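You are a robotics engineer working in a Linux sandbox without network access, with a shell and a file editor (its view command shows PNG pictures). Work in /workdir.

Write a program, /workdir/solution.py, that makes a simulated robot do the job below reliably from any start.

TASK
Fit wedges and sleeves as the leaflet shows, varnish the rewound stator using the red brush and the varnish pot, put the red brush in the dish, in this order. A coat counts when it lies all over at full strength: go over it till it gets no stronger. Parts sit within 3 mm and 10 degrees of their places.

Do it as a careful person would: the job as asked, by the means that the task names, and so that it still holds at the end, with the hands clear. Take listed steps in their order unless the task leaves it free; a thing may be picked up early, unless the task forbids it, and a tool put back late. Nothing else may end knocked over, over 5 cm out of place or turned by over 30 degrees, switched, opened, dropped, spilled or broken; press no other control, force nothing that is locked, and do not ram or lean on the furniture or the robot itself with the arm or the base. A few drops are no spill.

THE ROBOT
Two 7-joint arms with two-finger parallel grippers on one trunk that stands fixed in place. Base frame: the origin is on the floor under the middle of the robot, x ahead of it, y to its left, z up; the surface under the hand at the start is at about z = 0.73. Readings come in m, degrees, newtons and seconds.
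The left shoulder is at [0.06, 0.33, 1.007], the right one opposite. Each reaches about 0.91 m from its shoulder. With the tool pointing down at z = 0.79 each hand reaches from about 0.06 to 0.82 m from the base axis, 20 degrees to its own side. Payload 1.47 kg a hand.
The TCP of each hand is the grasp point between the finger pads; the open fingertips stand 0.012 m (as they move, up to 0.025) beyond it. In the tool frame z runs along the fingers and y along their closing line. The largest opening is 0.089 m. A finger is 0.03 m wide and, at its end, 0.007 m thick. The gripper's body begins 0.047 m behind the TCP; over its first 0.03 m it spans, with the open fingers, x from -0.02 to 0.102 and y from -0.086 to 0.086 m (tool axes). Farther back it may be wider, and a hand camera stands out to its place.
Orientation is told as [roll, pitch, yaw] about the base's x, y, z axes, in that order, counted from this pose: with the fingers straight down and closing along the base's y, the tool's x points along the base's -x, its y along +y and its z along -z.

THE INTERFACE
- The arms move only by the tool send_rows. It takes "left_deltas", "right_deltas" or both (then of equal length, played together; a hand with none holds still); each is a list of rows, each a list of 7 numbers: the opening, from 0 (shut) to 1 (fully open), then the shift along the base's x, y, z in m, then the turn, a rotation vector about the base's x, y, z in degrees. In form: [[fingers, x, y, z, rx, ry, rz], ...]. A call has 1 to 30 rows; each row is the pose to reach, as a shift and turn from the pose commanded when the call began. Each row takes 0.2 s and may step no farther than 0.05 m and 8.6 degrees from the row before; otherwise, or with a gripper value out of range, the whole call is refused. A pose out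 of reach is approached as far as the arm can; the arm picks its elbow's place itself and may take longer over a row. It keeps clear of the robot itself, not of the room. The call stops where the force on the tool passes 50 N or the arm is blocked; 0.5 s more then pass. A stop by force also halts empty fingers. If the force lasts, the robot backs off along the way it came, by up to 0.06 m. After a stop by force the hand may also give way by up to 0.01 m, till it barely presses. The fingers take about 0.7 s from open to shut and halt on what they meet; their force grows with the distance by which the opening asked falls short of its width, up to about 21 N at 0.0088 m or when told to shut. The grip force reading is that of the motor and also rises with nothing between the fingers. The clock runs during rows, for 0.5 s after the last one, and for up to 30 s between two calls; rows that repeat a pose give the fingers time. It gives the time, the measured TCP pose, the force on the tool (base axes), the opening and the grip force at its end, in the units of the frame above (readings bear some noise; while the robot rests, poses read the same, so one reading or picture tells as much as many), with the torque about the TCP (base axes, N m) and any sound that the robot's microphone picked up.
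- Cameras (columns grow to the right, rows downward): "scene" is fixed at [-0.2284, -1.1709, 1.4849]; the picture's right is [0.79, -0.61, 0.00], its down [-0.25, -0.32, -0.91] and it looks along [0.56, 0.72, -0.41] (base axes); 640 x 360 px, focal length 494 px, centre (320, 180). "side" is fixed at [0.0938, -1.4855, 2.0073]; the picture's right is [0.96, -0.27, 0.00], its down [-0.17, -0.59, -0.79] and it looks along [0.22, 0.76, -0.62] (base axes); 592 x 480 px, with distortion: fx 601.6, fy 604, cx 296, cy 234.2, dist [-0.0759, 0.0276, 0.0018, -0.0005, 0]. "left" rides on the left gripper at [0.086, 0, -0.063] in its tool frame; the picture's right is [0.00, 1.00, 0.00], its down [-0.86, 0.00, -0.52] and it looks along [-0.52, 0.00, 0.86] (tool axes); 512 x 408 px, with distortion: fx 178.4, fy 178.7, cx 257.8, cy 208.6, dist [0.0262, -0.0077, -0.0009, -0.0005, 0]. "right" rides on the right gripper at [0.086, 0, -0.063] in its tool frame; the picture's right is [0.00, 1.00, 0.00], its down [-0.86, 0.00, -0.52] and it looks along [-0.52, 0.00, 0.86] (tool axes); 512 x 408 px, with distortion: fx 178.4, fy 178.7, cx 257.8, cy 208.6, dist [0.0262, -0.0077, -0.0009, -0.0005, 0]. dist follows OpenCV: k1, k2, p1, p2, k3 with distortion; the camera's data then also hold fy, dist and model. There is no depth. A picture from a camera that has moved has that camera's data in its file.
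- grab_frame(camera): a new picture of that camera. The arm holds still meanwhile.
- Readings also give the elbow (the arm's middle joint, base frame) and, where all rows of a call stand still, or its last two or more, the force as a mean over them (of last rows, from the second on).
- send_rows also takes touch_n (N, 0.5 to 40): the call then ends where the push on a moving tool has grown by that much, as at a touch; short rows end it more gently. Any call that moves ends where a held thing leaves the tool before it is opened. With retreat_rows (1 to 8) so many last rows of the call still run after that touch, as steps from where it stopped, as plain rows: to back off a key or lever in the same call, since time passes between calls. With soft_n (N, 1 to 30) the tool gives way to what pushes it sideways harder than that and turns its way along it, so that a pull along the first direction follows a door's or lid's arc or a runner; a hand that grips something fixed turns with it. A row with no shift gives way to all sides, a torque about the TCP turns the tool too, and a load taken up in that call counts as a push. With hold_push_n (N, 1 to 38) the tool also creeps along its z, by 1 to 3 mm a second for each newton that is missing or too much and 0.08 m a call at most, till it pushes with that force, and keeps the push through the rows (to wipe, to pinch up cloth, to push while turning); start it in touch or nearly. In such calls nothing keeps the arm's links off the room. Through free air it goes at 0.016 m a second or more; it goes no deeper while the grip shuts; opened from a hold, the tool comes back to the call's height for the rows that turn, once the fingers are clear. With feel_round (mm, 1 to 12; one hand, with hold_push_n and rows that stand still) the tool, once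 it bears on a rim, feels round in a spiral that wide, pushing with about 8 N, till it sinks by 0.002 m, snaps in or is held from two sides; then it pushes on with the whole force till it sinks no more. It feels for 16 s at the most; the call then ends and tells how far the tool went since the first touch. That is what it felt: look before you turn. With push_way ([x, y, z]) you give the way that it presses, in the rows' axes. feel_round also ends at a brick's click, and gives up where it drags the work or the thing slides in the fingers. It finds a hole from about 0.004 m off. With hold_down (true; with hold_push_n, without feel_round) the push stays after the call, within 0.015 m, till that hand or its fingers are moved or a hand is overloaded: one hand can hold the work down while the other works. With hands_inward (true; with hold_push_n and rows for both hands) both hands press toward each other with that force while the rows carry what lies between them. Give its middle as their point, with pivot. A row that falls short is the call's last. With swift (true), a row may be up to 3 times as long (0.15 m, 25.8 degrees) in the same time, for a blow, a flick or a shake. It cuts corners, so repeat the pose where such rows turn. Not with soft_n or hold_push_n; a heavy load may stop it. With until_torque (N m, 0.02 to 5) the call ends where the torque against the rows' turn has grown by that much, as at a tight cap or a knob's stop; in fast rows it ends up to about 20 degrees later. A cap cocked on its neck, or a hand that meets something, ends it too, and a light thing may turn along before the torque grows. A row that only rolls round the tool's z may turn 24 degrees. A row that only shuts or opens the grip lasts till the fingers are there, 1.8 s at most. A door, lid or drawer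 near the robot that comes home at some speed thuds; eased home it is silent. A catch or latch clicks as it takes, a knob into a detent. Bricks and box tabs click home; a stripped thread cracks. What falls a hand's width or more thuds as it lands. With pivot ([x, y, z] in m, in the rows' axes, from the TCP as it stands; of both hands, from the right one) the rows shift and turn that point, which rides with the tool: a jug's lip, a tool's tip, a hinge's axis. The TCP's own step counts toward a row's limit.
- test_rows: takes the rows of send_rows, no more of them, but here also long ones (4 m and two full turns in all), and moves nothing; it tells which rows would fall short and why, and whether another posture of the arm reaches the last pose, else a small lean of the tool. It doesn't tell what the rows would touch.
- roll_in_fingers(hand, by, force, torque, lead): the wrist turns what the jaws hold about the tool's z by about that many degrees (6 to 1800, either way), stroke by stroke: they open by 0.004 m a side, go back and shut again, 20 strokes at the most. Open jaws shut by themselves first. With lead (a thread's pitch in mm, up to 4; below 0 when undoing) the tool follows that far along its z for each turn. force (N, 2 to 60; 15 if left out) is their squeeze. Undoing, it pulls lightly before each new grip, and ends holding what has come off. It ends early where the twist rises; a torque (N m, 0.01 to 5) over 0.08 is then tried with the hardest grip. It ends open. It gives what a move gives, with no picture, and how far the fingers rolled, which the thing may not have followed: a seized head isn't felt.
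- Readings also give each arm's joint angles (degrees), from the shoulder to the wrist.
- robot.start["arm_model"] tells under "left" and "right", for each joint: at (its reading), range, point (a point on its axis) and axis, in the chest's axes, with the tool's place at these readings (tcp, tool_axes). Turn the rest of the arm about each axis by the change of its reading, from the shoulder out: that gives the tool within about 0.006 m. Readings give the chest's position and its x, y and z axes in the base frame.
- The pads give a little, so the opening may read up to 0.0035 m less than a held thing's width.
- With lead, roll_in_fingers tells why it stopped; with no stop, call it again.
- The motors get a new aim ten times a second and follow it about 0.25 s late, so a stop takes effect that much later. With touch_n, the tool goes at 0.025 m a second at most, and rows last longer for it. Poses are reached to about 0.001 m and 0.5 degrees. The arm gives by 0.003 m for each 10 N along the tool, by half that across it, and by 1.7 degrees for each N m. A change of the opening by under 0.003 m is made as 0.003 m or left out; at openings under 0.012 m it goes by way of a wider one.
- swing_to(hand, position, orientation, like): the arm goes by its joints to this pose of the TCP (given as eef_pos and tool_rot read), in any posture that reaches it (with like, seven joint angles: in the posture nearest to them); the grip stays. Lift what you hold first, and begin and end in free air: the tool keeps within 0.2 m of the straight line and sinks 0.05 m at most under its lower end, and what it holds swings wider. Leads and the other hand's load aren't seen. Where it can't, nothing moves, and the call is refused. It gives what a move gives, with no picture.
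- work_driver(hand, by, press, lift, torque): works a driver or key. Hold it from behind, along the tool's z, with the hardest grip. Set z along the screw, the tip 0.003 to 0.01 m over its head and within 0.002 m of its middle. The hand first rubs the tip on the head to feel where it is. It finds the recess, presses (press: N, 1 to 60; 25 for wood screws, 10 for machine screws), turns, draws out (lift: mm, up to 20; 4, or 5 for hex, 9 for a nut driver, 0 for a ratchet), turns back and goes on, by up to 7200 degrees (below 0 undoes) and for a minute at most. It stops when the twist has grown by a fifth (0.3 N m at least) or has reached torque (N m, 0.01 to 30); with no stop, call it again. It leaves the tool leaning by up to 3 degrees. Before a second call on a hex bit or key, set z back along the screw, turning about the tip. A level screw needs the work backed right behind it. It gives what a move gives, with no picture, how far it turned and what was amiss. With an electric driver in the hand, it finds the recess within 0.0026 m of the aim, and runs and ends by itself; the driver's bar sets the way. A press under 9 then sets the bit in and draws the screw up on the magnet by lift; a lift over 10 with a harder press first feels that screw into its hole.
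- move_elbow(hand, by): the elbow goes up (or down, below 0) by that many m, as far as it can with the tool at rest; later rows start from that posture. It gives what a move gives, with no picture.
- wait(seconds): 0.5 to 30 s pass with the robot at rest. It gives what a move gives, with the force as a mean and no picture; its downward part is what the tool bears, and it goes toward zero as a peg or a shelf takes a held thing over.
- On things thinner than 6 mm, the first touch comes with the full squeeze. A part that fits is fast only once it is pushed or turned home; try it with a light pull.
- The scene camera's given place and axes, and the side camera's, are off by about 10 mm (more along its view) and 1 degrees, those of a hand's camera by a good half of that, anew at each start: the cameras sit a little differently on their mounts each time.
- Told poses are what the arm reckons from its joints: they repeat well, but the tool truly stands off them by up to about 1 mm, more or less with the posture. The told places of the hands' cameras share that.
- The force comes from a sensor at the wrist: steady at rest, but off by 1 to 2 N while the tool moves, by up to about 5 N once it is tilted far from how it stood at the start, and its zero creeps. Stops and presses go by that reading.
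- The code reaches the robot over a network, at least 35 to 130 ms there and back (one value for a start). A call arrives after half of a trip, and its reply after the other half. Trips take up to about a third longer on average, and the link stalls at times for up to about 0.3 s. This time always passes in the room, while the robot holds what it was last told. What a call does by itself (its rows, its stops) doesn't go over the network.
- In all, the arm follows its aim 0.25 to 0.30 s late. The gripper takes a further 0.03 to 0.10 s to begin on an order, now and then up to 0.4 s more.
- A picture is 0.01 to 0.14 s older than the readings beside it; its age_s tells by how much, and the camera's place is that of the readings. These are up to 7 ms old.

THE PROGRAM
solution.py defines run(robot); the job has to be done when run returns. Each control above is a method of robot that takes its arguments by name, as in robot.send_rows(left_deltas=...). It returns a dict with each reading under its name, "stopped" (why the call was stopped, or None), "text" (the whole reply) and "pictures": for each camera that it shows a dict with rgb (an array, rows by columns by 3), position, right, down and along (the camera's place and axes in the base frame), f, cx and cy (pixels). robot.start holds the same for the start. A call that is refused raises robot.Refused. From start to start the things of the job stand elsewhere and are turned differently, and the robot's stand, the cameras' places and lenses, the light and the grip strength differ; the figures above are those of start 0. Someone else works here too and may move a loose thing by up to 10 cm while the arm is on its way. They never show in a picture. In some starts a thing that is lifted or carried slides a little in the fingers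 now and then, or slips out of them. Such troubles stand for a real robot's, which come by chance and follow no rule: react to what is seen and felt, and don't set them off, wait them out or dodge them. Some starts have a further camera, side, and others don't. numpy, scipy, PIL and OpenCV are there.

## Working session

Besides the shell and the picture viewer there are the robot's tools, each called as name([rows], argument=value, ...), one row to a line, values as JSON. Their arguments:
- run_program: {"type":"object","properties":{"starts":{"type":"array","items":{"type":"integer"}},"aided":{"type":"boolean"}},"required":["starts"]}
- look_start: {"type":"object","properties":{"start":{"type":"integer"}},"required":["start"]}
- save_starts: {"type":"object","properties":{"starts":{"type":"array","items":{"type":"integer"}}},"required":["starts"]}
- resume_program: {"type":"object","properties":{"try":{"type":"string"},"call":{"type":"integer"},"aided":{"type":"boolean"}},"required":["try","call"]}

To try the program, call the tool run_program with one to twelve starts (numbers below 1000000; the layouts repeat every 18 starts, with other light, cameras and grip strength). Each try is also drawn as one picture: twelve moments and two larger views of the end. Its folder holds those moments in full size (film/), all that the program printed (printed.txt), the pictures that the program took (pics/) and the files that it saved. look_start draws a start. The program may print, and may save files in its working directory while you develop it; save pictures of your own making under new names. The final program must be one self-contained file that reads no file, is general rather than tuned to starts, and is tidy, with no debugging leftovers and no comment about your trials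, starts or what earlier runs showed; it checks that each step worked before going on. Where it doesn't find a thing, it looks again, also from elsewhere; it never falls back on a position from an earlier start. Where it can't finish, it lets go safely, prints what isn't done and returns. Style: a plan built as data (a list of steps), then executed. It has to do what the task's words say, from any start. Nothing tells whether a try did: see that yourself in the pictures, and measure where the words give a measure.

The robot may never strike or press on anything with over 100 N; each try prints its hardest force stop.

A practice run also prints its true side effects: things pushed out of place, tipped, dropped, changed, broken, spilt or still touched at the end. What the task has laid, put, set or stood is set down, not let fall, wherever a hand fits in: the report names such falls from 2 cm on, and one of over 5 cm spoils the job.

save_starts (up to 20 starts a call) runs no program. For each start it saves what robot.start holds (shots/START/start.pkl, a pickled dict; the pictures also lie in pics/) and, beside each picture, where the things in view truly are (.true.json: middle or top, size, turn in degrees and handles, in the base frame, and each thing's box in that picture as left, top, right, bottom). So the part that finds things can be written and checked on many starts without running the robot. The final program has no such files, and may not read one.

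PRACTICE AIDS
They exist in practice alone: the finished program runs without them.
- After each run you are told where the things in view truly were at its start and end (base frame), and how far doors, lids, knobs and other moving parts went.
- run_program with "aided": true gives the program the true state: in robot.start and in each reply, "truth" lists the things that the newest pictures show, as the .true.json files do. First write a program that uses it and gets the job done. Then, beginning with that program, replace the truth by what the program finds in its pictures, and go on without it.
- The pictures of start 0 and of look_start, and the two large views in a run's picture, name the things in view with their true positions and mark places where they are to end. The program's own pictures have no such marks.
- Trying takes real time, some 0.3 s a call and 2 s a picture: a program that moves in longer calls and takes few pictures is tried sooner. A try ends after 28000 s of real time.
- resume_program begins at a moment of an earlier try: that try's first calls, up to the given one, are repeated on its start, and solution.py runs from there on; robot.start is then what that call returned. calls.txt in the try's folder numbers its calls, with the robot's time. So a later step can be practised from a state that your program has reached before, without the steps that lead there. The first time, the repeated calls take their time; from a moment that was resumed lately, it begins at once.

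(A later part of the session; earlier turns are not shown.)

run_program(starts=[5004,5117,6230,7343,8456,9569,10682,21795,32908,44021,55134,66247])

```text
start 5004: the program ran to its end; ended at 1468 s after 1026 calls; force stops 0; side effects: none; picture: runs/029_start5004/film.png
truly, at the start (base frame, m): slot wedge middle [0.492, 0.231, 0.768], turned 0.0 degrees; slot wedge middle [0.492, 0.195, 0.768], turned 0.0 degrees; slot wedge middle [0.492, 0.159, 0.768], turned 0.0 degrees; slot wedge middle [0.538, 0.231, 0.768], turned 0.0 degrees; slot wedge middle [0.538, 0.195, 0.768], turned 0.0 degrees; slot wedge middle [0.538, 0.159, 0.768], turned 0.0 degrees; slot wedge middle [0.578, 0.231, 0.768], turned 0.0 degrees; slot wedge middle [0.578, 0.195, 0.768], turned 0.0 degrees; yellow sleeve middle [0.4, 0.249, 0.761], turned -90.0 degrees; blue sleeve middle [0.4, 0.177, 0.761], turned -90.0 degrees; yellow sleeve middle [0.4, 0.213, 0.761], turned -90.0 degrees; blue sleeve middle [0.4, 0.141, 0.761], turned -90.0 degrees; red brush middle [0.381, -0.341, 0.737], turned 135.0 degrees; rewound stator middle [0.454, -0.025, 0.812], turned -162.0 degrees; varnish pot middle [0.621, -0.262, 0.761], turned -121.0 degrees; dish top [0.6, -0.409, 0.734], turned -106.0 degrees
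truly, at the end (base frame, m): slot wedge middle [0.462, 0.034, 0.795], turned -105.0 degrees; slot wedge middle [0.492, 0.015, 0.795], turned -144.0 degrees; slot wedge middle [0.427, 0.029, 0.795], turned -64.0 degrees; slot wedge middle [0.489, -0.051, 0.795], turned -42.0 degrees; slot wedge middle [0.458, -0.067, 0.795], turned -81.0 degrees; slot wedge middle [0.502, -0.018, 0.795], turned -2.0 degrees; slot wedge middle [0.424, -0.06, 0.795], turned -124.0 degrees; slot wedge middle [0.402, -0.032, 0.795], turned 18.0 degrees; slot wedge middle [0.403, 0.003, 0.795], turned -24.0 degrees; yellow sleeve middle [0.394, -0.114, 0.856], turned -40.0 degrees; blue sleeve middle [0.455, -0.128, 0.856], turned -100.0 degrees; yellow sleeve middle [0.513, -0.11, 0.856], turned -179.0 degrees; blue sleeve middle [0.553, -0.062, 0.856], turned 158.0 degrees; red brush middle [0.606, -0.412, 0.741], turned 164.0 degrees; rewound stator middle [0.454, -0.025, 0.812], turned -162.0 degrees; varnish pot middle [0.621, -0.262, 0.761], turned -121.0 degrees
Done.

start 5117: the program ran to its end; ended at 1674 s after 1155 calls; force stops 0; side effects: none; picture: runs/029_start5117/film.png
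truly, at the start (base frame, m): slot wedge middle [0.542, 0.181, 0.768], turned 0.0 degrees; slot wedge middle [0.542, 0.145, 0.768], turned 0.0 degrees; slot wedge middle [0.542, 0.109, 0.768], turned 0.0 degrees; slot wedge middle [0.588, 0.181, 0.768], turned 0.0 degrees; slot wedge middle [0.588, 0.145, 0.768], turned 0.0 degrees; slot wedge middle [0.588, 0.109, 0.768], turned 0.0 degrees; slot wedge middle [0.628, 0.181, 0.768], turned 0.0 degrees; slot wedge middle [0.628, 0.145, 0.768], turned 0.0 degrees; yellow sleeve middle [0.45, 0.199, 0.761], turned -90.0 degrees; blue sleeve middle [0.45, 0.127, 0.761], turned -90.0 degrees; yellow sleeve middle [0.45, 0.163, 0.761], turned -90.0 degrees; blue sleeve middle [0.45, 0.091, 0.761], turned -90.0 degrees; red brush middle [0.359, 0.047, 0.737], turned -96.0 degrees; rewound stator middle [0.611, -0.037, 0.812], turned 106.0 degrees; varnish pot middle [0.413, -0.356, 0.761], turned -16.0 degrees; dish top [0.633, -0.392, 0.734], turned -66.0 degrees
truly, at the end (base frame, m): slot wedge middle [0.606, 0.016, 0.795], turned -73.0 degrees; slot wedge middle [0.569, -0.04, 0.795], turned 4.0 degrees; slot wedge middle [0.577, -0.006, 0.795], turned -34.0 degrees; slot wedge middle [0.65, -0.076, 0.795], turned -59.0 degrees; slot wedge middle [0.67, -0.046, 0.795], turned -14.0 degrees; slot wedge middle [0.641, 0.013, 0.795], turned 69.0 degrees; slot wedge middle [0.617, -0.085, 0.795], turned -89.0 degrees; slot wedge middle [0.584, -0.071, 0.795], turned 44.0 degrees; slot wedge middle [0.666, -0.011, 0.795], turned 28.0 degrees; yellow sleeve middle [0.525, 0.025, 0.856], turned -93.0 degrees; blue sleeve middle [0.508, -0.035, 0.856], turned -175.0 degrees; yellow sleeve middle [0.526, -0.094, 0.856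], turned 156.0 degrees; blue sleeve middle [0.571, -0.136, 0.856], turned 154.0 degrees; red brush middle [0.641, -0.39, 0.741], turned -156.0 degrees; rewound stator middle [0.611, -0.037, 0.812], turned 106.0 degrees; varnish pot middle [0.413, -0.356, 0.761], turned -16.0 degrees
Done.

start 6230: the program ran to its end; ended at 1504 s after 1000 calls; force stops 0; side effects: none; picture: runs/029_start6230/film.png
truly, at the start (base frame, m): slot wedge middle [0.642, 0.381, 0.768], turned 0.0 degrees; slot wedge middle [0.642, 0.345, 0.768], turned 0.0 degrees; slot wedge middle [0.642, 0.309, 0.768], turned 0.0 degrees; slot wedge middle [0.688, 0.381, 0.768], turned 0.0 degrees; slot wedge middle [0.688, 0.345, 0.768], turned 0.0 degrees; slot wedge middle [0.688, 0.309, 0.768], turned 0.0 degrees; slot wedge middle [0.728, 0.381, 0.768], turned 0.0 degrees; slot wedge middle [0.728, 0.345, 0.768], turned 0.0 degrees; yellow sleeve middle [0.55, 0.399, 0.761], turned -90.0 degrees; blue sleeve middle [0.55, 0.327, 0.761], turned -90.0 degrees; yellow sleeve middle [0.55, 0.363, 0.761], turned -90.0 degrees; blue sleeve middle [0.55, 0.291, 0.761], turned -90.0 degrees; red brush middle [0.495, -0.122, 0.737], turned 100.0 degrees; rewound stator middle [0.648, 0.149, 0.812], turned 100.0 degrees; varnish pot middle [0.83, -0.099, 0.761], turned 83.0 degrees; dish top [0.651, -0.173, 0.734], turned -79.0 degrees
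truly, at the end (base frame, m): slot wedge middle [0.648, 0.1, 0.795], turned -104.0 degrees; slot wedge middle [0.706, 0.168, 0.795], turned 20.0 degrees; slot wedge middle [0.683, 0.106, 0.795], turned -56.0 degrees; slot wedge middle [0.618, 0.117, 0.795], turned 41.0 degrees; slot wedge middle [0.605, 0.15, 0.795], turned -1.0 degrees; slot wedge middle [0.705, 0.132, 0.795], turned -20.0 degrees; slot wedge middle [0.617, 0.183, 0.795], turned -39.0 degrees; slot wedge middle [0.648, 0.201, 0.795], turned -78.0 degrees; slot wedge middle [0.683, 0.195, 0.795], turned 59.0 degrees; yellow sleeve middle [0.569, 0.22, 0.856], turned 5.0 degrees; blue sleeve middle [0.546, 0.163, 0.856], turned -5.0 degrees; yellow sleeve middle [0.556, 0.102, 0.856], turned -15.0 degrees; blue sleeve middle [0.598, 0.056, 0.856], turned -66.0 degrees; red brush middle [0.659, -0.174, 0.741], turned -169.0 degrees; rewound stator middle [0.648, 0.149, 0.812], turned 100.0 degrees; varnish pot middle [0.83, -0.099, 0.761], turned 83.0 degrees
Done.

start 7343: the program ran to its end; ended at 1455 s after 1020 calls; force stops 0; side effects: none; picture: runs/029_start7343/film.png
truly, at the start (base frame, m): slot wedge middle [0.638, 0.231, 0.768], turned 0.0 degrees; slot wedge middle [0.638, 0.195, 0.768], turned 0.0 degrees; slot wedge middle [0.638, 0.159, 0.768], turned 0.0 degrees; slot wedge middle [0.678, 0.231, 0.768], turned 0.0 degrees; slot wedge middle [0.678, 0.195, 0.768], turned 0.0 degrees; yellow sleeve middle [0.5, 0.249, 0.761], turned -90.0 degrees; blue sleeve middle [0.5, 0.177, 0.761], turned -90.0 degrees; yellow sleeve middle [0.5, 0.213, 0.761], turned -90.0 degrees; blue sleeve middle [0.5, 0.141, 0.761], turned -90.0 degrees; red brush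 middle [0.548, -0.274, 0.737], turned -153.0 degrees; rewound stator middle [0.661, -0.004, 0.812], turned -2.0 degrees; varnish pot middle [0.707, -0.26, 0.761], turned -170.0 degrees; dish top [0.644, -0.427, 0.734], turned -69.0 degrees
truly, at the end (base frame, m): slot wedge middle [0.613, 0.005, 0.795], turned -22.0 degrees; slot wedge middle [0.701, 0.018, 0.795], turned -140.0 degrees; slot wedge middle [0.634, -0.058, 0.795], turned 60.0 degrees; slot wedge middle [0.612, -0.031, 0.795], turned 17.0 degrees; slot wedge middle [0.671, 0.037, 0.795], turned -97.0 degrees; slot wedge middle [0.669, -0.065, 0.795], turned 100.0 degrees; slot wedge middle [0.713, -0.015, 0.795], turned -3.0 degrees; slot wedge middle [0.7, -0.048, 0.795], turned -40.0 degrees; slot wedge middle [0.637, 0.031, 0.795], turned 121.0 degrees; yellow sleeve middle [0.746, 0.058, 0.856], turned -67.0 degrees; blue sleeve middle [0.58, 0.063, 0.856], turned -160.0 degrees; yellow sleeve middle [0.633, 0.093, 0.856], turned 172.0 degrees; blue sleeve middle [0.695, 0.092, 0.856], turned 174.0 degrees; red brush middle [0.648, -0.425, 0.741], turned -159.0 degrees; rewound stator middle [0.661, -0.004, 0.812], turned -2.0 degrees; varnish pot middle [0.707, -0.26, 0.761], turned -170.0 degrees
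Done.

start 8456: the program ran to its end; ended at 1508 s after 1019 calls; force stops 0; side effects: none; picture: runs/029_start8456/film.png
truly, at the start (base frame, m): slot wedge middle [0.492, 0.181, 0.768], turned 0.0 degrees; slot wedge middle [0.538, 0.181, 0.768], turned 0.0 degrees; slot wedge middle [0.538, 0.145, 0.768], turned 0.0 degrees; slot wedge middle [0.538, 0.109, 0.768], turned 0.0 degrees; slot wedge middle [0.578, 0.181, 0.768], turned 0.0 degrees; slot wedge middle [0.578, 0.145, 0.768], turned 0.0 degrees; yellow sleeve middle [0.4, 0.199, 0.761], turned -90.0 degrees; blue sleeve middle [0.4, 0.127, 0.761], turned -90.0 degrees; yellow sleeve middle [0.4, 0.163, 0.761], turned -90.0 degrees; blue sleeve middle [0.4, 0.091, 0.761], turned -90.0 degrees; red brush middle [0.409, -0.333, 0.737], turned -152.0 degrees; rewound stator middle [0.589, -0.067, 0.812], turned 118.0 degrees; varnish pot middle [0.584, -0.288, 0.761], turned 106.0 degrees; dish top [0.641, -0.447, 0.734], turned -62.0 degrees
truly, at the end (base frame, m): slot wedge middle [0.573, -0.018, 0.795], turned -61.0 degrees; slot wedge middle [0.637, -0.031, 0.795], turned -140.0 degrees; slot wedge middle [0.549, -0.044, 0.795], turned 157.0 degrees; slot wedge middle [0.635, -0.097, 0.795], turned -42.0 degrees; slot wedge middle [0.604, -0.114, 0.795], turned -81.0 degrees; slot wedge middle [0.648, -0.065, 0.795], turned -2.0 degrees; slot wedge middle [0.57, -0.107, 0.795], turned -122.0 degrees; slot wedge middle [0.548, -0.079, 0.795], turned 15.0 degrees; slot wedge middle [0.607, -0.012, 0.795], turned -102.0 degrees; yellow sleeve middle [0.492, -0.025, 0.856], turned -176.0 degrees; blue sleeve middle [0.487, -0.086, 0.856], turned -107.0 degrees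; yellow sleeve middle [0.517, -0.141, 0.856], turned -136.0 degrees; blue sleeve middle [0.57, -0.172, 0.856], turned 120.0 degrees; red brush middle [0.644, -0.444, 0.741], turned -152.0 degrees; rewound stator middle [0.589, -0.067, 0.812], turned 118.0 degrees; varnish pot middle [0.584, -0.288, 0.761], turned 106.0 degrees
Done.

start 9569: the program ran to its end; ended at 1426 s after 1011 calls; force stops 0; side effects: none; picture: runs/029_start9569/film.png
truly, at the start (base frame, m): slot wedge middle [0.642, 0.231, 0.768], turned 0.0 degrees; slot wedge middle [0.642, 0.159, 0.768], turned 0.0 degrees; slot wedge middle [0.688, 0.231, 0.768], turned 0.0 degrees; slot wedge middle [0.688, 0.195, 0.768], turned 0.0 degrees; slot wedge middle [0.688, 0.159, 0.768], turned 0.0 degrees; slot wedge middle [0.728, 0.231, 0.768], turned 0.0 degrees; slot wedge middle [0.728, 0.195, 0.768], turned 0.0 degrees; yellow sleeve middle [0.55, 0.249, 0.761], turned -90.0 degrees; blue sleeve middle [0.55, 0.177, 0.761], turned -90.0 degrees; yellow sleeve middle [0.55, 0.213, 0.761], turned -90.0 degrees; blue sleeve middle [0.55, 0.141, 0.761], turned -90.0 degrees; red brush middle [0.511, -0.349, 0.737], turned 117.0 degrees; rewound stator middle [0.725, 0.008, 0.812], turned -167.0 degrees; varnish pot middle [0.638, -0.295, 0.761], turned -66.0 degrees; dish top [0.674, -0.431, 0.734], turned -91.0 degrees
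truly, at the end (base frame, m): slot wedge middle [0.726, -0.035, 0.795], turned 97.0 degrees; slot wedge middle [0.766, 0.045, 0.795], turned 35.0 degrees; slot wedge middle [0.692, -0.024, 0.795], turned 53.0 degrees; slot wedge middle [0.677, 0.04, 0.795], turned -27.0 degrees; slot wedge middle [0.774, 0.011, 0.795], turned -7.0 degrees; slot wedge middle [0.703, 0.064, 0.795], turned 113.0 degrees; slot wedge middle [0.673, 0.005, 0.795], turned 13.0 degrees; slot wedge middle [0.758, -0.02, 0.795], turned -45.0 degrees; slot wedge middle [0.738, 0.066, 0.795], turned 71.0 degrees; yellow sleeve middle [0.778, -0.081, 0.856], turned 137.0 degrees; blue sleeve middle [0.821, -0.037, 0.856], turned -168.0 degrees; yellow sleeve middle [0.66, -0.074, 0.856], turned -51.0 degrees; blue sleeve middle [0.718, -0.094, 0.856], turned -157.0 degrees; red brush middle [0.677, -0.435, 0.741], turned 177.0 degrees; rewound stator middle [0.725, 0.008, 0.812], turned -167.0 degrees; varnish pot middle [0.638, -0.295, 0.761], turned -66.0 degrees
Done.

start 10682: the program ran to its end; ended at 1599 s after 1099 calls; force stops 0; side effects: none; picture: runs/029_start10682/film.png
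truly, at the start (base frame, m): slot wedge middle [0.642, 0.281, 0.768], turned 0.0 degrees; slot wedge middle [0.642, 0.245, 0.768], turned 0.0 degrees; slot wedge middle [0.642, 0.209, 0.768], turned 0.0 degrees; slot wedge middle [0.688, 0.281, 0.768], turned 0.0 degrees; slot wedge middle [0.688, 0.245, 0.768], turned 0.0 degrees; slot wedge middle [0.688, 0.209, 0.768], turned 0.0 degrees; slot wedge middle [0.728, 0.281, 0.768], turned 0.0 degrees; slot wedge middle [0.728, 0.245, 0.768], turned 0.0 degrees; slot wedge middle [0.722, 0.209, 0.768], turned 0.0 degrees; yellow sleeve middle [0.55, 0.299, 0.761], turned -90.0 degrees; blue sleeve middle [0.55, 0.227, 0.761], turned -90.0 degrees; yellow sleeve middle [0.55, 0.263, 0.761], turned -90.0 degrees; blue sleeve middle [0.55, 0.191, 0.761], turned -90.0 degrees; red brush middle [0.588, -0.297, 0.737], turned -84.0 degrees; rewound stator middle [0.542, 0.005, 0.812], turned -173.0 degrees; varnish pot middle [0.783, -0.2, 0.761], turned 165.0 degrees
truly, at the end (base frame, m): slot wedge middle [0.498, 0.042, 0.795], turned -33.0 degrees; slot wedge middle [0.526, 0.063, 0.795], turned -75.0 degrees; slot wedge middle [0.561, 0.061, 0.795], turned 70.0 degrees; slot wedge middle [0.538, -0.037, 0.795], turned -90.0 degrees; slot wedge middle [0.572, -0.027, 0.795], turned -53.0 degrees; slot wedge middle [0.591, 0.003, 0.795], turned -15.0 degrees; slot wedge middle [0.506, -0.024, 0.795], turned 46.0 degrees; slot wedge middle [0.49, 0.007, 0.795], turned 6.0 degrees; slot wedge middle [0.587, 0.037, 0.795], turned 27.0 degrees; yellow sleeve middle [0.585, -0.09, 0.856], turned 156.0 degrees; blue sleeve middle [0.523, -0.097, 0.856], turned -58.0 degrees; yellow sleeve middle [0.468, -0.071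, 0.856], turned -178.0 degrees; blue sleeve middle [0.633, -0.051, 0.856], turned 161.0 degrees; red brush middle [0.745, -0.354, 0.741], turned 155.0 degrees; rewound stator middle [0.542, 0.004, 0.812], turned -173.0 degrees; varnish pot middle [0.783, -0.2, 0.761], turned 165.0 degrees
varnish the coils: stopped in row 15 (right hand): the force on the tool changed by as much as was asked; the 
Done.

start 21795: the program ran to its end; ended at 1471 s after 1026 calls; force stops 0; side effects: none; picture: runs/029_start21795/film.png
truly, at the start (base frame, m): slot wedge middle [0.588, 0.231, 0.768], turned 0.0 degrees; slot wedge middle [0.588, 0.195, 0.768], turned 0.0 degrees; slot wedge middle [0.588, 0.159, 0.768], turned 0.0 degrees; slot wedge middle [0.628, 0.231, 0.768], turned 0.0 degrees; slot wedge middle [0.628, 0.195, 0.768], turned 0.0 degrees; yellow sleeve middle [0.45, 0.249, 0.761], turned -90.0 degrees; blue sleeve middle [0.45, 0.177, 0.761], turned -90.0 degrees; yellow sleeve middle [0.45, 0.213, 0.761], turned -90.0 degrees; blue sleeve middle [0.45, 0.141, 0.761], turned -90.0 degrees; red brush middle [0.412, -0.265, 0.737], turned 117.0 degrees; rewound stator middle [0.532, -0.025, 0.812], turned -109.0 degrees; varnish pot middle [0.703, -0.249, 0.761], turned 115.0 degrees; dish top [0.607, -0.402, 0.734], turned -70.0 degrees
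truly, at the end (base frame, m): slot wedge middle [0.472, -0.014, 0.795], turned 172.0 degrees; slot wedge middle [0.489, 0.017, 0.795], turned 135.0 degrees; slot wedge middle [0.479, -0.049, 0.795], turned 26.0 degrees; slot wedge middle [0.574, -0.012, 0.795], turned 11.0 degrees; slot wedge middle [0.568, -0.047, 0.795], turned -31.0 degrees; slot wedge middle [0.522, 0.029, 0.795], turned -89.0 degrees; slot wedge middle [0.542, -0.07, 0.795], turned -69.0 degrees; slot wedge middle [0.506, -0.071, 0.795], turned -108.0 degrees; slot wedge middle [0.555, 0.018, 0.795], turned -129.0 degrees; yellow sleeve middle [0.567, -0.125, 0.856], turned 155.0 degrees; blue sleeve middle [0.622, 0.032, 0.856], turned -156.0 degrees; yellow sleeve middle [0.635, -0.028, 0.856], turned 163.0 degrees; blue sleeve middle [0.616, -0.086, 0.856], turned 162.0 degrees; red brush middle [0.611, -0.399, 0.741], turned -161.0 degrees; rewound stator middle [0.532, -0.025, 0.812], turned -109.0 degrees; varnish pot middle [0.703, -0.249, 0.761], turned 115.0 degrees
Done.

start 32908: the program ran to its end; ended at 1472 s after 1021 calls; force stops 0; side effects: none; picture: runs/029_start32908/film.png
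truly, at the start (base frame, m): slot wedge middle [0.588, 0.331, 0.768], turned 0.0 degrees; slot wedge middle [0.588, 0.295, 0.768], turned 0.0 degrees; slot wedge middle [0.588, 0.259, 0.768], turned 0.0 degrees; slot wedge middle [0.628, 0.331, 0.768], turned 0.0 degrees; slot wedge middle [0.628, 0.295, 0.768], turned 0.0 degrees; yellow sleeve middle [0.45, 0.349, 0.761], turned -90.0 degrees; blue sleeve middle [0.45, 0.277, 0.761], turned -90.0 degrees; yellow sleeve middle [0.45, 0.313, 0.761], turned -90.0 degrees; blue sleeve middle [0.45, 0.241, 0.761], turned -90.0 degrees; red brush middle [0.424, -0.267, 0.737], turned 124.0 degrees; rewound stator middle [0.449, 0.088, 0.812], turned -170.0 degrees; varnish pot middle [0.646, -0.138, 0.761], turned -59.0 degrees; dish top [0.616, -0.294, 0.734], turned -113.0 degrees
truly, at the end (base frame, m): slot wedge middle [0.498, 0.088, 0.795], turned -10.0 degrees; slot wedge middle [0.492, 0.122, 0.795], turned 30.0 degrees; slot wedge middle [0.43, 0.146, 0.795], turned -70.0 degrees; slot wedge middle [0.447, 0.046, 0.795], turned -91.0 degrees; slot wedge middle [0.48, 0.058, 0.795], turned -49.0 degrees; slot wedge middle [0.465, 0.145, 0.795], turned 69.0 degrees; slot wedge middle [0.413, 0.058, 0.795], turned -129.0 degrees; slot wedge middle [0.396, 0.089, 0.795], turned 9.0 degrees; slot wedge middle [0.403, 0.123, 0.795], turned -31.0 degrees; yellow sleeve middle [0.377, 0.008, 0.856], turned -114.0 degrees; blue sleeve middle [0.542, 0.037, 0.856], turned -105.0 degrees; yellow sleeve middle [0.495, -0.003, 0.856], turned -98.0 degrees; blue sleeve middle [0.434, -0.014, 0.856], turned -27.0 degrees; red brush middle [0.619, -0.295, 0.741], turned 157.0 degrees; rewound stator middle [0.449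, 0.088, 0.812], turned -170.0 degrees; varnish pot middle [0.646, -0.138, 0.761], turned -59.0 degrees
Done.

start 44021: the program ran to its end; ended at 1500 s after 1032 calls; force stops 0; side effects: none; picture: runs/029_start44021/film.png
truly, at the start (base frame, m): slot wedge middle [0.642, 0.231, 0.768], turned 0.0 degrees; slot wedge middle [0.642, 0.195, 0.768], turned 0.0 degrees; slot wedge middle [0.642, 0.159, 0.768], turned 0.0 degrees; slot wedge middle [0.688, 0.231, 0.768], turned 0.0 degrees; slot wedge middle [0.688, 0.195, 0.768], turned 0.0 degrees; slot wedge middle [0.688, 0.159, 0.768], turned 0.0 degrees; slot wedge middle [0.728, 0.231, 0.768], turned 0.0 degrees; slot wedge middle [0.728, 0.195, 0.768], turned 0.0 degrees; slot wedge middle [0.722, 0.159, 0.768], turned 0.0 degrees; yellow sleeve middle [0.55, 0.249, 0.761], turned -90.0 degrees; blue sleeve middle [0.55, 0.177, 0.761], turned -90.0 degrees; yellow sleeve middle [0.55, 0.213, 0.761], turned -90.0 degrees; blue sleeve middle [0.55, 0.141, 0.761], turned -90.0 degrees; red brush middle [0.511, -0.349, 0.737], turned 117.0 degrees; rewound stator middle [0.725, 0.008, 0.812], turned -167.0 degrees; varnish pot middle [0.638, -0.295, 0.761], turned -66.0 degrees
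truly, at the end (base frame, m): slot wedge middle [0.766, 0.046, 0.795], turned 32.0 degrees; slot wedge middle [0.738, 0.067, 0.795], turned 73.0 degrees; slot wedge middle [0.673, 0.006, 0.795], turned 13.0 degrees; slot wedge middle [0.703, 0.065, 0.795], turned -68.0 degrees; slot wedge middle [0.677, 0.041, 0.795], turned -27.0 degrees; slot wedge middle [0.725, -0.034, 0.795], turned 90.0 degrees; slot wedge middle [0.774, 0.011, 0.795], turned -3.0 degrees; slot wedge middle [0.758, -0.02, 0.795], turned -43.0 degrees; slot wedge middle [0.692, -0.024, 0.795], turned 51.0 degrees; yellow sleeve middle [0.778, -0.08, 0.856], turned 134.0 degrees; blue sleeve middle [0.82, -0.037, 0.856], turned -131.0 degrees; yellow sleeve middle [0.659, -0.074, 0.856], turned 162.0 degrees; blue sleeve middle [0.718, -0.094, 0.856], turned -167.0 degrees; red brush middle [0.678, -0.43, 0.741], turned 180.0 degrees; rewound stator middle [0.725, 0.008, 0.812], turned -167.0 degrees; varnish pot middle [0.638, -0.295, 0.761], turned -66.0 degrees
Done.

start 55134: the program ran to its end; ended at 1471 s after 1024 calls; force stops 0; side effects: none; picture: runs/029_start55134/film.png
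truly, at the start (base frame, m): slot wedge middle [0.492, 0.231, 0.768], turned 0.0 degrees; slot wedge middle [0.492, 0.195, 0.768], turned 0.0 degrees; slot wedge middle [0.492, 0.159, 0.768], turned 0.0 degrees; slot wedge middle [0.538, 0.231, 0.768], turned 0.0 degrees; slot wedge middle [0.538, 0.195, 0.768], turned 0.0 degrees; slot wedge middle [0.538, 0.159, 0.768], turned 0.0 degrees; slot wedge middle [0.578, 0.231, 0.768], turned 0.0 degrees; slot wedge middle [0.578, 0.195, 0.768], turned 0.0 degrees; slot wedge middle [0.572, 0.159, 0.768], turned 0.0 degrees; yellow sleeve middle [0.4, 0.249, 0.761], turned -90.0 degrees; blue sleeve middle [0.4, 0.177, 0.761], turned -90.0 degrees; yellow sleeve middle [0.4, 0.213, 0.761], turned -90.0 degrees; blue sleeve middle [0.4, 0.141, 0.761], turned -90.0 degrees; red brush middle [0.381, -0.341, 0.737], turned 135.0 degrees; rewound stator middle [0.454, -0.025, 0.812], turned -162.0 degrees; varnish pot middle [0.621, -0.261, 0.761], turned -121.0 degrees
truly, at the end (base frame, m): slot wedge middle [0.492, 0.016, 0.795], turned -144.0 degrees; slot wedge middle [0.462, 0.035, 0.795], turned -105.0 degrees; slot wedge middle [0.427, 0.03, 0.795], turned -62.0 degrees; slot wedge middle [0.458, -0.066, 0.795], turned -82.0 degrees; slot wedge middle [0.489, -0.051, 0.795], turned -42.0 degrees; slot wedge middle [0.502, -0.018, 0.795], turned -2.0 degrees; slot wedge middle [0.402, -0.032, 0.795], turned 17.0 degrees; slot wedge middle [0.424, -0.06, 0.795], turned -124.0 degrees; slot wedge middle [0.404, 0.004, 0.795], turned -22.0 degrees; yellow sleeve middle [0.512, -0.109, 0.856], turned -178.0 degrees; blue sleeve middle [0.455, -0.128, 0.856], turned -145.0 degrees; yellow sleeve middle [0.394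, -0.112, 0.856], turned 177.0 degrees; blue sleeve middle [0.553, -0.063, 0.856], turned 159.0 degrees; red brush middle [0.604, -0.41, 0.741], turned 164.0 degrees; rewound stator middle [0.454, -0.025, 0.812], turned -162.0 degrees; varnish pot middle [0.621, -0.261, 0.761], turned -121.0 degrees
Done.

start 66247: the program ran to its end; ended at 1434 s after 1008 calls; force stops 0; side effects: none; picture: runs/029_start66247/film.png
truly, at the start (base frame, m): slot wedge middle [0.542, 0.331, 0.768], turned 0.0 degrees; slot wedge middle [0.542, 0.295, 0.768], turned 0.0 degrees; slot wedge middle [0.542, 0.259, 0.768], turned 0.0 degrees; slot wedge middle [0.588, 0.331, 0.768], turned 0.0 degrees; slot wedge middle [0.588, 0.295, 0.768], turned 0.0 degrees; slot wedge middle [0.628, 0.331, 0.768], turned 0.0 degrees; slot wedge middle [0.628, 0.295, 0.768], turned 0.0 degrees; yellow sleeve middle [0.45, 0.349, 0.761], turned -90.0 degrees; blue sleeve middle [0.45, 0.277, 0.761], turned -90.0 degrees; yellow sleeve middle [0.45, 0.313, 0.761], turned -90.0 degrees; blue sleeve middle [0.45, 0.241, 0.761], turned -90.0 degrees; red brush middle [0.521, -0.087, 0.737], turned -177.0 degrees; rewound stator middle [0.525, 0.076, 0.812], turned -95.0 degrees; varnish pot middle [0.716, -0.191, 0.761], turned -44.0 degrees; dish top [0.496, -0.23, 0.734], turned -60.0 degrees
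truly, at the end (base frame, m): slot wedge middle [0.465, 0.072, 0.795], turned -175.0 degrees; slot wedge middle [0.503, 0.126, 0.795], turned 102.0 degrees; slot wedge middle [0.474, 0.107, 0.795], turned -35.0 degrees; slot wedge middle [0.566, 0.063, 0.795], turned -17.0 degrees; slot wedge middle [0.563, 0.098, 0.795], turned 25.0 degrees; slot wedge middle [0.539, 0.124, 0.795], turned 64.0 degrees; slot wedge middle [0.545, 0.035, 0.795], turned -55.0 degrees; slot wedge middle [0.511, 0.025, 0.795], turned -96.0 degrees; slot wedge middle [0.48, 0.04, 0.795], turned -135.0 degrees; yellow sleeve middle [0.627, 0.097, 0.856], turned -129.0 degrees; blue sleeve middle [0.599, 0.152, 0.856], turned -96.0 degrees; yellow sleeve middle [0.583, -0.013, 0.856], turned -120.0 degrees; blue sleeve middle [0.621, 0.035, 0.856], turned -143.0 degrees; red brush middle [0.5, -0.23, 0.741], turned -151.0 degrees; rewound stator middle [0.526, 0.076, 0.812], turned -95.0 degrees; varnish pot middle [0.716, -0.191, 0.761], turned -44.0 degrees
Done.
```

```bash
cd /workdir; ls; wc -l src/*
```

```text
__pycache__
b.sh
old
pics
runs
shots
solution.py
src
start0
tmp
  349 src/a_base.py
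  236 src/b_stator.py
  148 src/c_rods.py
  104 src/d_things.py
   50 src/dev.py
   94 src/e_work.py
  250 src/f_fit.py
  297 src/g_paint.py
   56 src/h_plan.py
 1584 total
```

```bash
cd /workdir; grep -E 'TROUBLE|coat|Trouble' runs/029*/log.txt | cut -c1-220 | head -100
```

```text
runs/029_start10682/log.txt:729 TROUBLE varnish the coils stopped in row 15 (right hand): the force on the tool changed by as much as was asked; the commanded pose now lies on the row's line, as far along as the tool got
runs/029_start10682/log.txt:853 coat 1 gain 0.63 weakest 0.22 glare 0
runs/029_start10682/log.txt:955 coat 2 gain 0.13 weakest 0.22 glare 0
runs/029_start10682/log.txt:1057 coat 3 gain 0.03 weakest 0.23 glare 0
runs/029_start21795/log.txt:780 coat 1 gain 0.53 weakest 0.1 glare 1
runs/029_start21795/log.txt:884 coat 2 gain 0.16 weakest 0.21 glare 1
runs/029_start21795/log.txt:987 coat 3 gain 0.03 weakest 0.2 glare 1
runs/029_start32908/log.txt:778 coat 1 gain 0.71 weakest 0.2 glare 0
runs/029_start32908/log.txt:880 coat 2 gain 0.28 weakest 0.26 glare 0
runs/029_start32908/log.txt:982 coat 3 gain 0.04 weakest 0.27 glare 0
runs/029_start44021/log.txt:780 coat 1 gain 0.57 weakest 0.13 glare 1
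runs/029_start44021/log.txt:888 coat 2 gain 0.13 weakest 0.2 glare 1
runs/029_start44021/log.txt:995 coat 3 gain 0.04 weakest 0.19 glare 1
runs/029_start5004/log.txt:780 coat 1 gain 0.6 weakest 0.18 glare 2
runs/029_start5004/log.txt:885 coat 2 gain 0.29 weakest 0.19 glare 2
runs/029_start5004/log.txt:989 coat 3 gain 0.04 weakest 0.21 glare 2
runs/029_start5117/log.txt:778 coat 1 gain 0.55 weakest 0.1 glare 1
runs/029_start5117/log.txt:889 coat 2 gain 0.16 weakest 0.14 glare 1
runs/029_start5117/log.txt:1001 coat 3 gain 0.1 weakest 0.21 glare 1
runs/029_start5117/log.txt:1114 coat 4 gain 0.01 weakest 0.2 glare 1
runs/029_start55134/log.txt:778 coat 1 gain 0.53 weakest 0.19 glare 3
runs/029_start55134/log.txt:883 coat 2 gain 0.17 weakest 0.2 glare 3
runs/029_start55134/log.txt:987 coat 3 gain 0.02 weakest 0.2 glare 3
runs/029_start6230/log.txt:759 coat 1 gain 0.57 weakest 0.19 glare 0
runs/029_start6230/log.txt:859 coat 2 gain 0.03 weakest 0.19 glare 0
runs/029_start6230/log.txt:959 coat 3 gain 0.03 weakest 0.2 glare 0
runs/029_start66247/log.txt:767 coat 1 gain 0.56 weakest 0.12 glare 1
runs/029_start66247/log.txt:869 coat 2 gain 0.14 weakest 0.22 glare 1
runs/029_start66247/log.txt:970 coat 3 gain 0.03 weakest 0.2 glare 1
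runs/029_start7343/log.txt:773 coat 1 gain 0.58 weakest 0.12 glare 1
runs/029_start7343/log.txt:878 coat 2 gain 0.21 weakest 0.17 glare 1
runs/029_start7343/log.txt:981 coat 3 gain 0.03 weakest 0.17 glare 1
runs/029_start8456/log.txt:767 coat 1 gain 0.55 weakest 0.19 glare 0
runs/029_start8456/log.txt:875 coat 2 gain 0.01 weakest 0.19 glare 0
runs/029_start8456/log.txt:982 coat 3 gain 0.03 weakest 0.18 glare 0
runs/029_start9569/log.txt:767 coat 1 gain 0.54 weakest 0.18 glare 1
runs/029_start9569/log.txt:870 coat 2 gain 0.22 weakest 0.17 glare 1
runs/029_start9569/log.txt:974 coat 3 gain 0.02 weakest 0.2 glare 1
```

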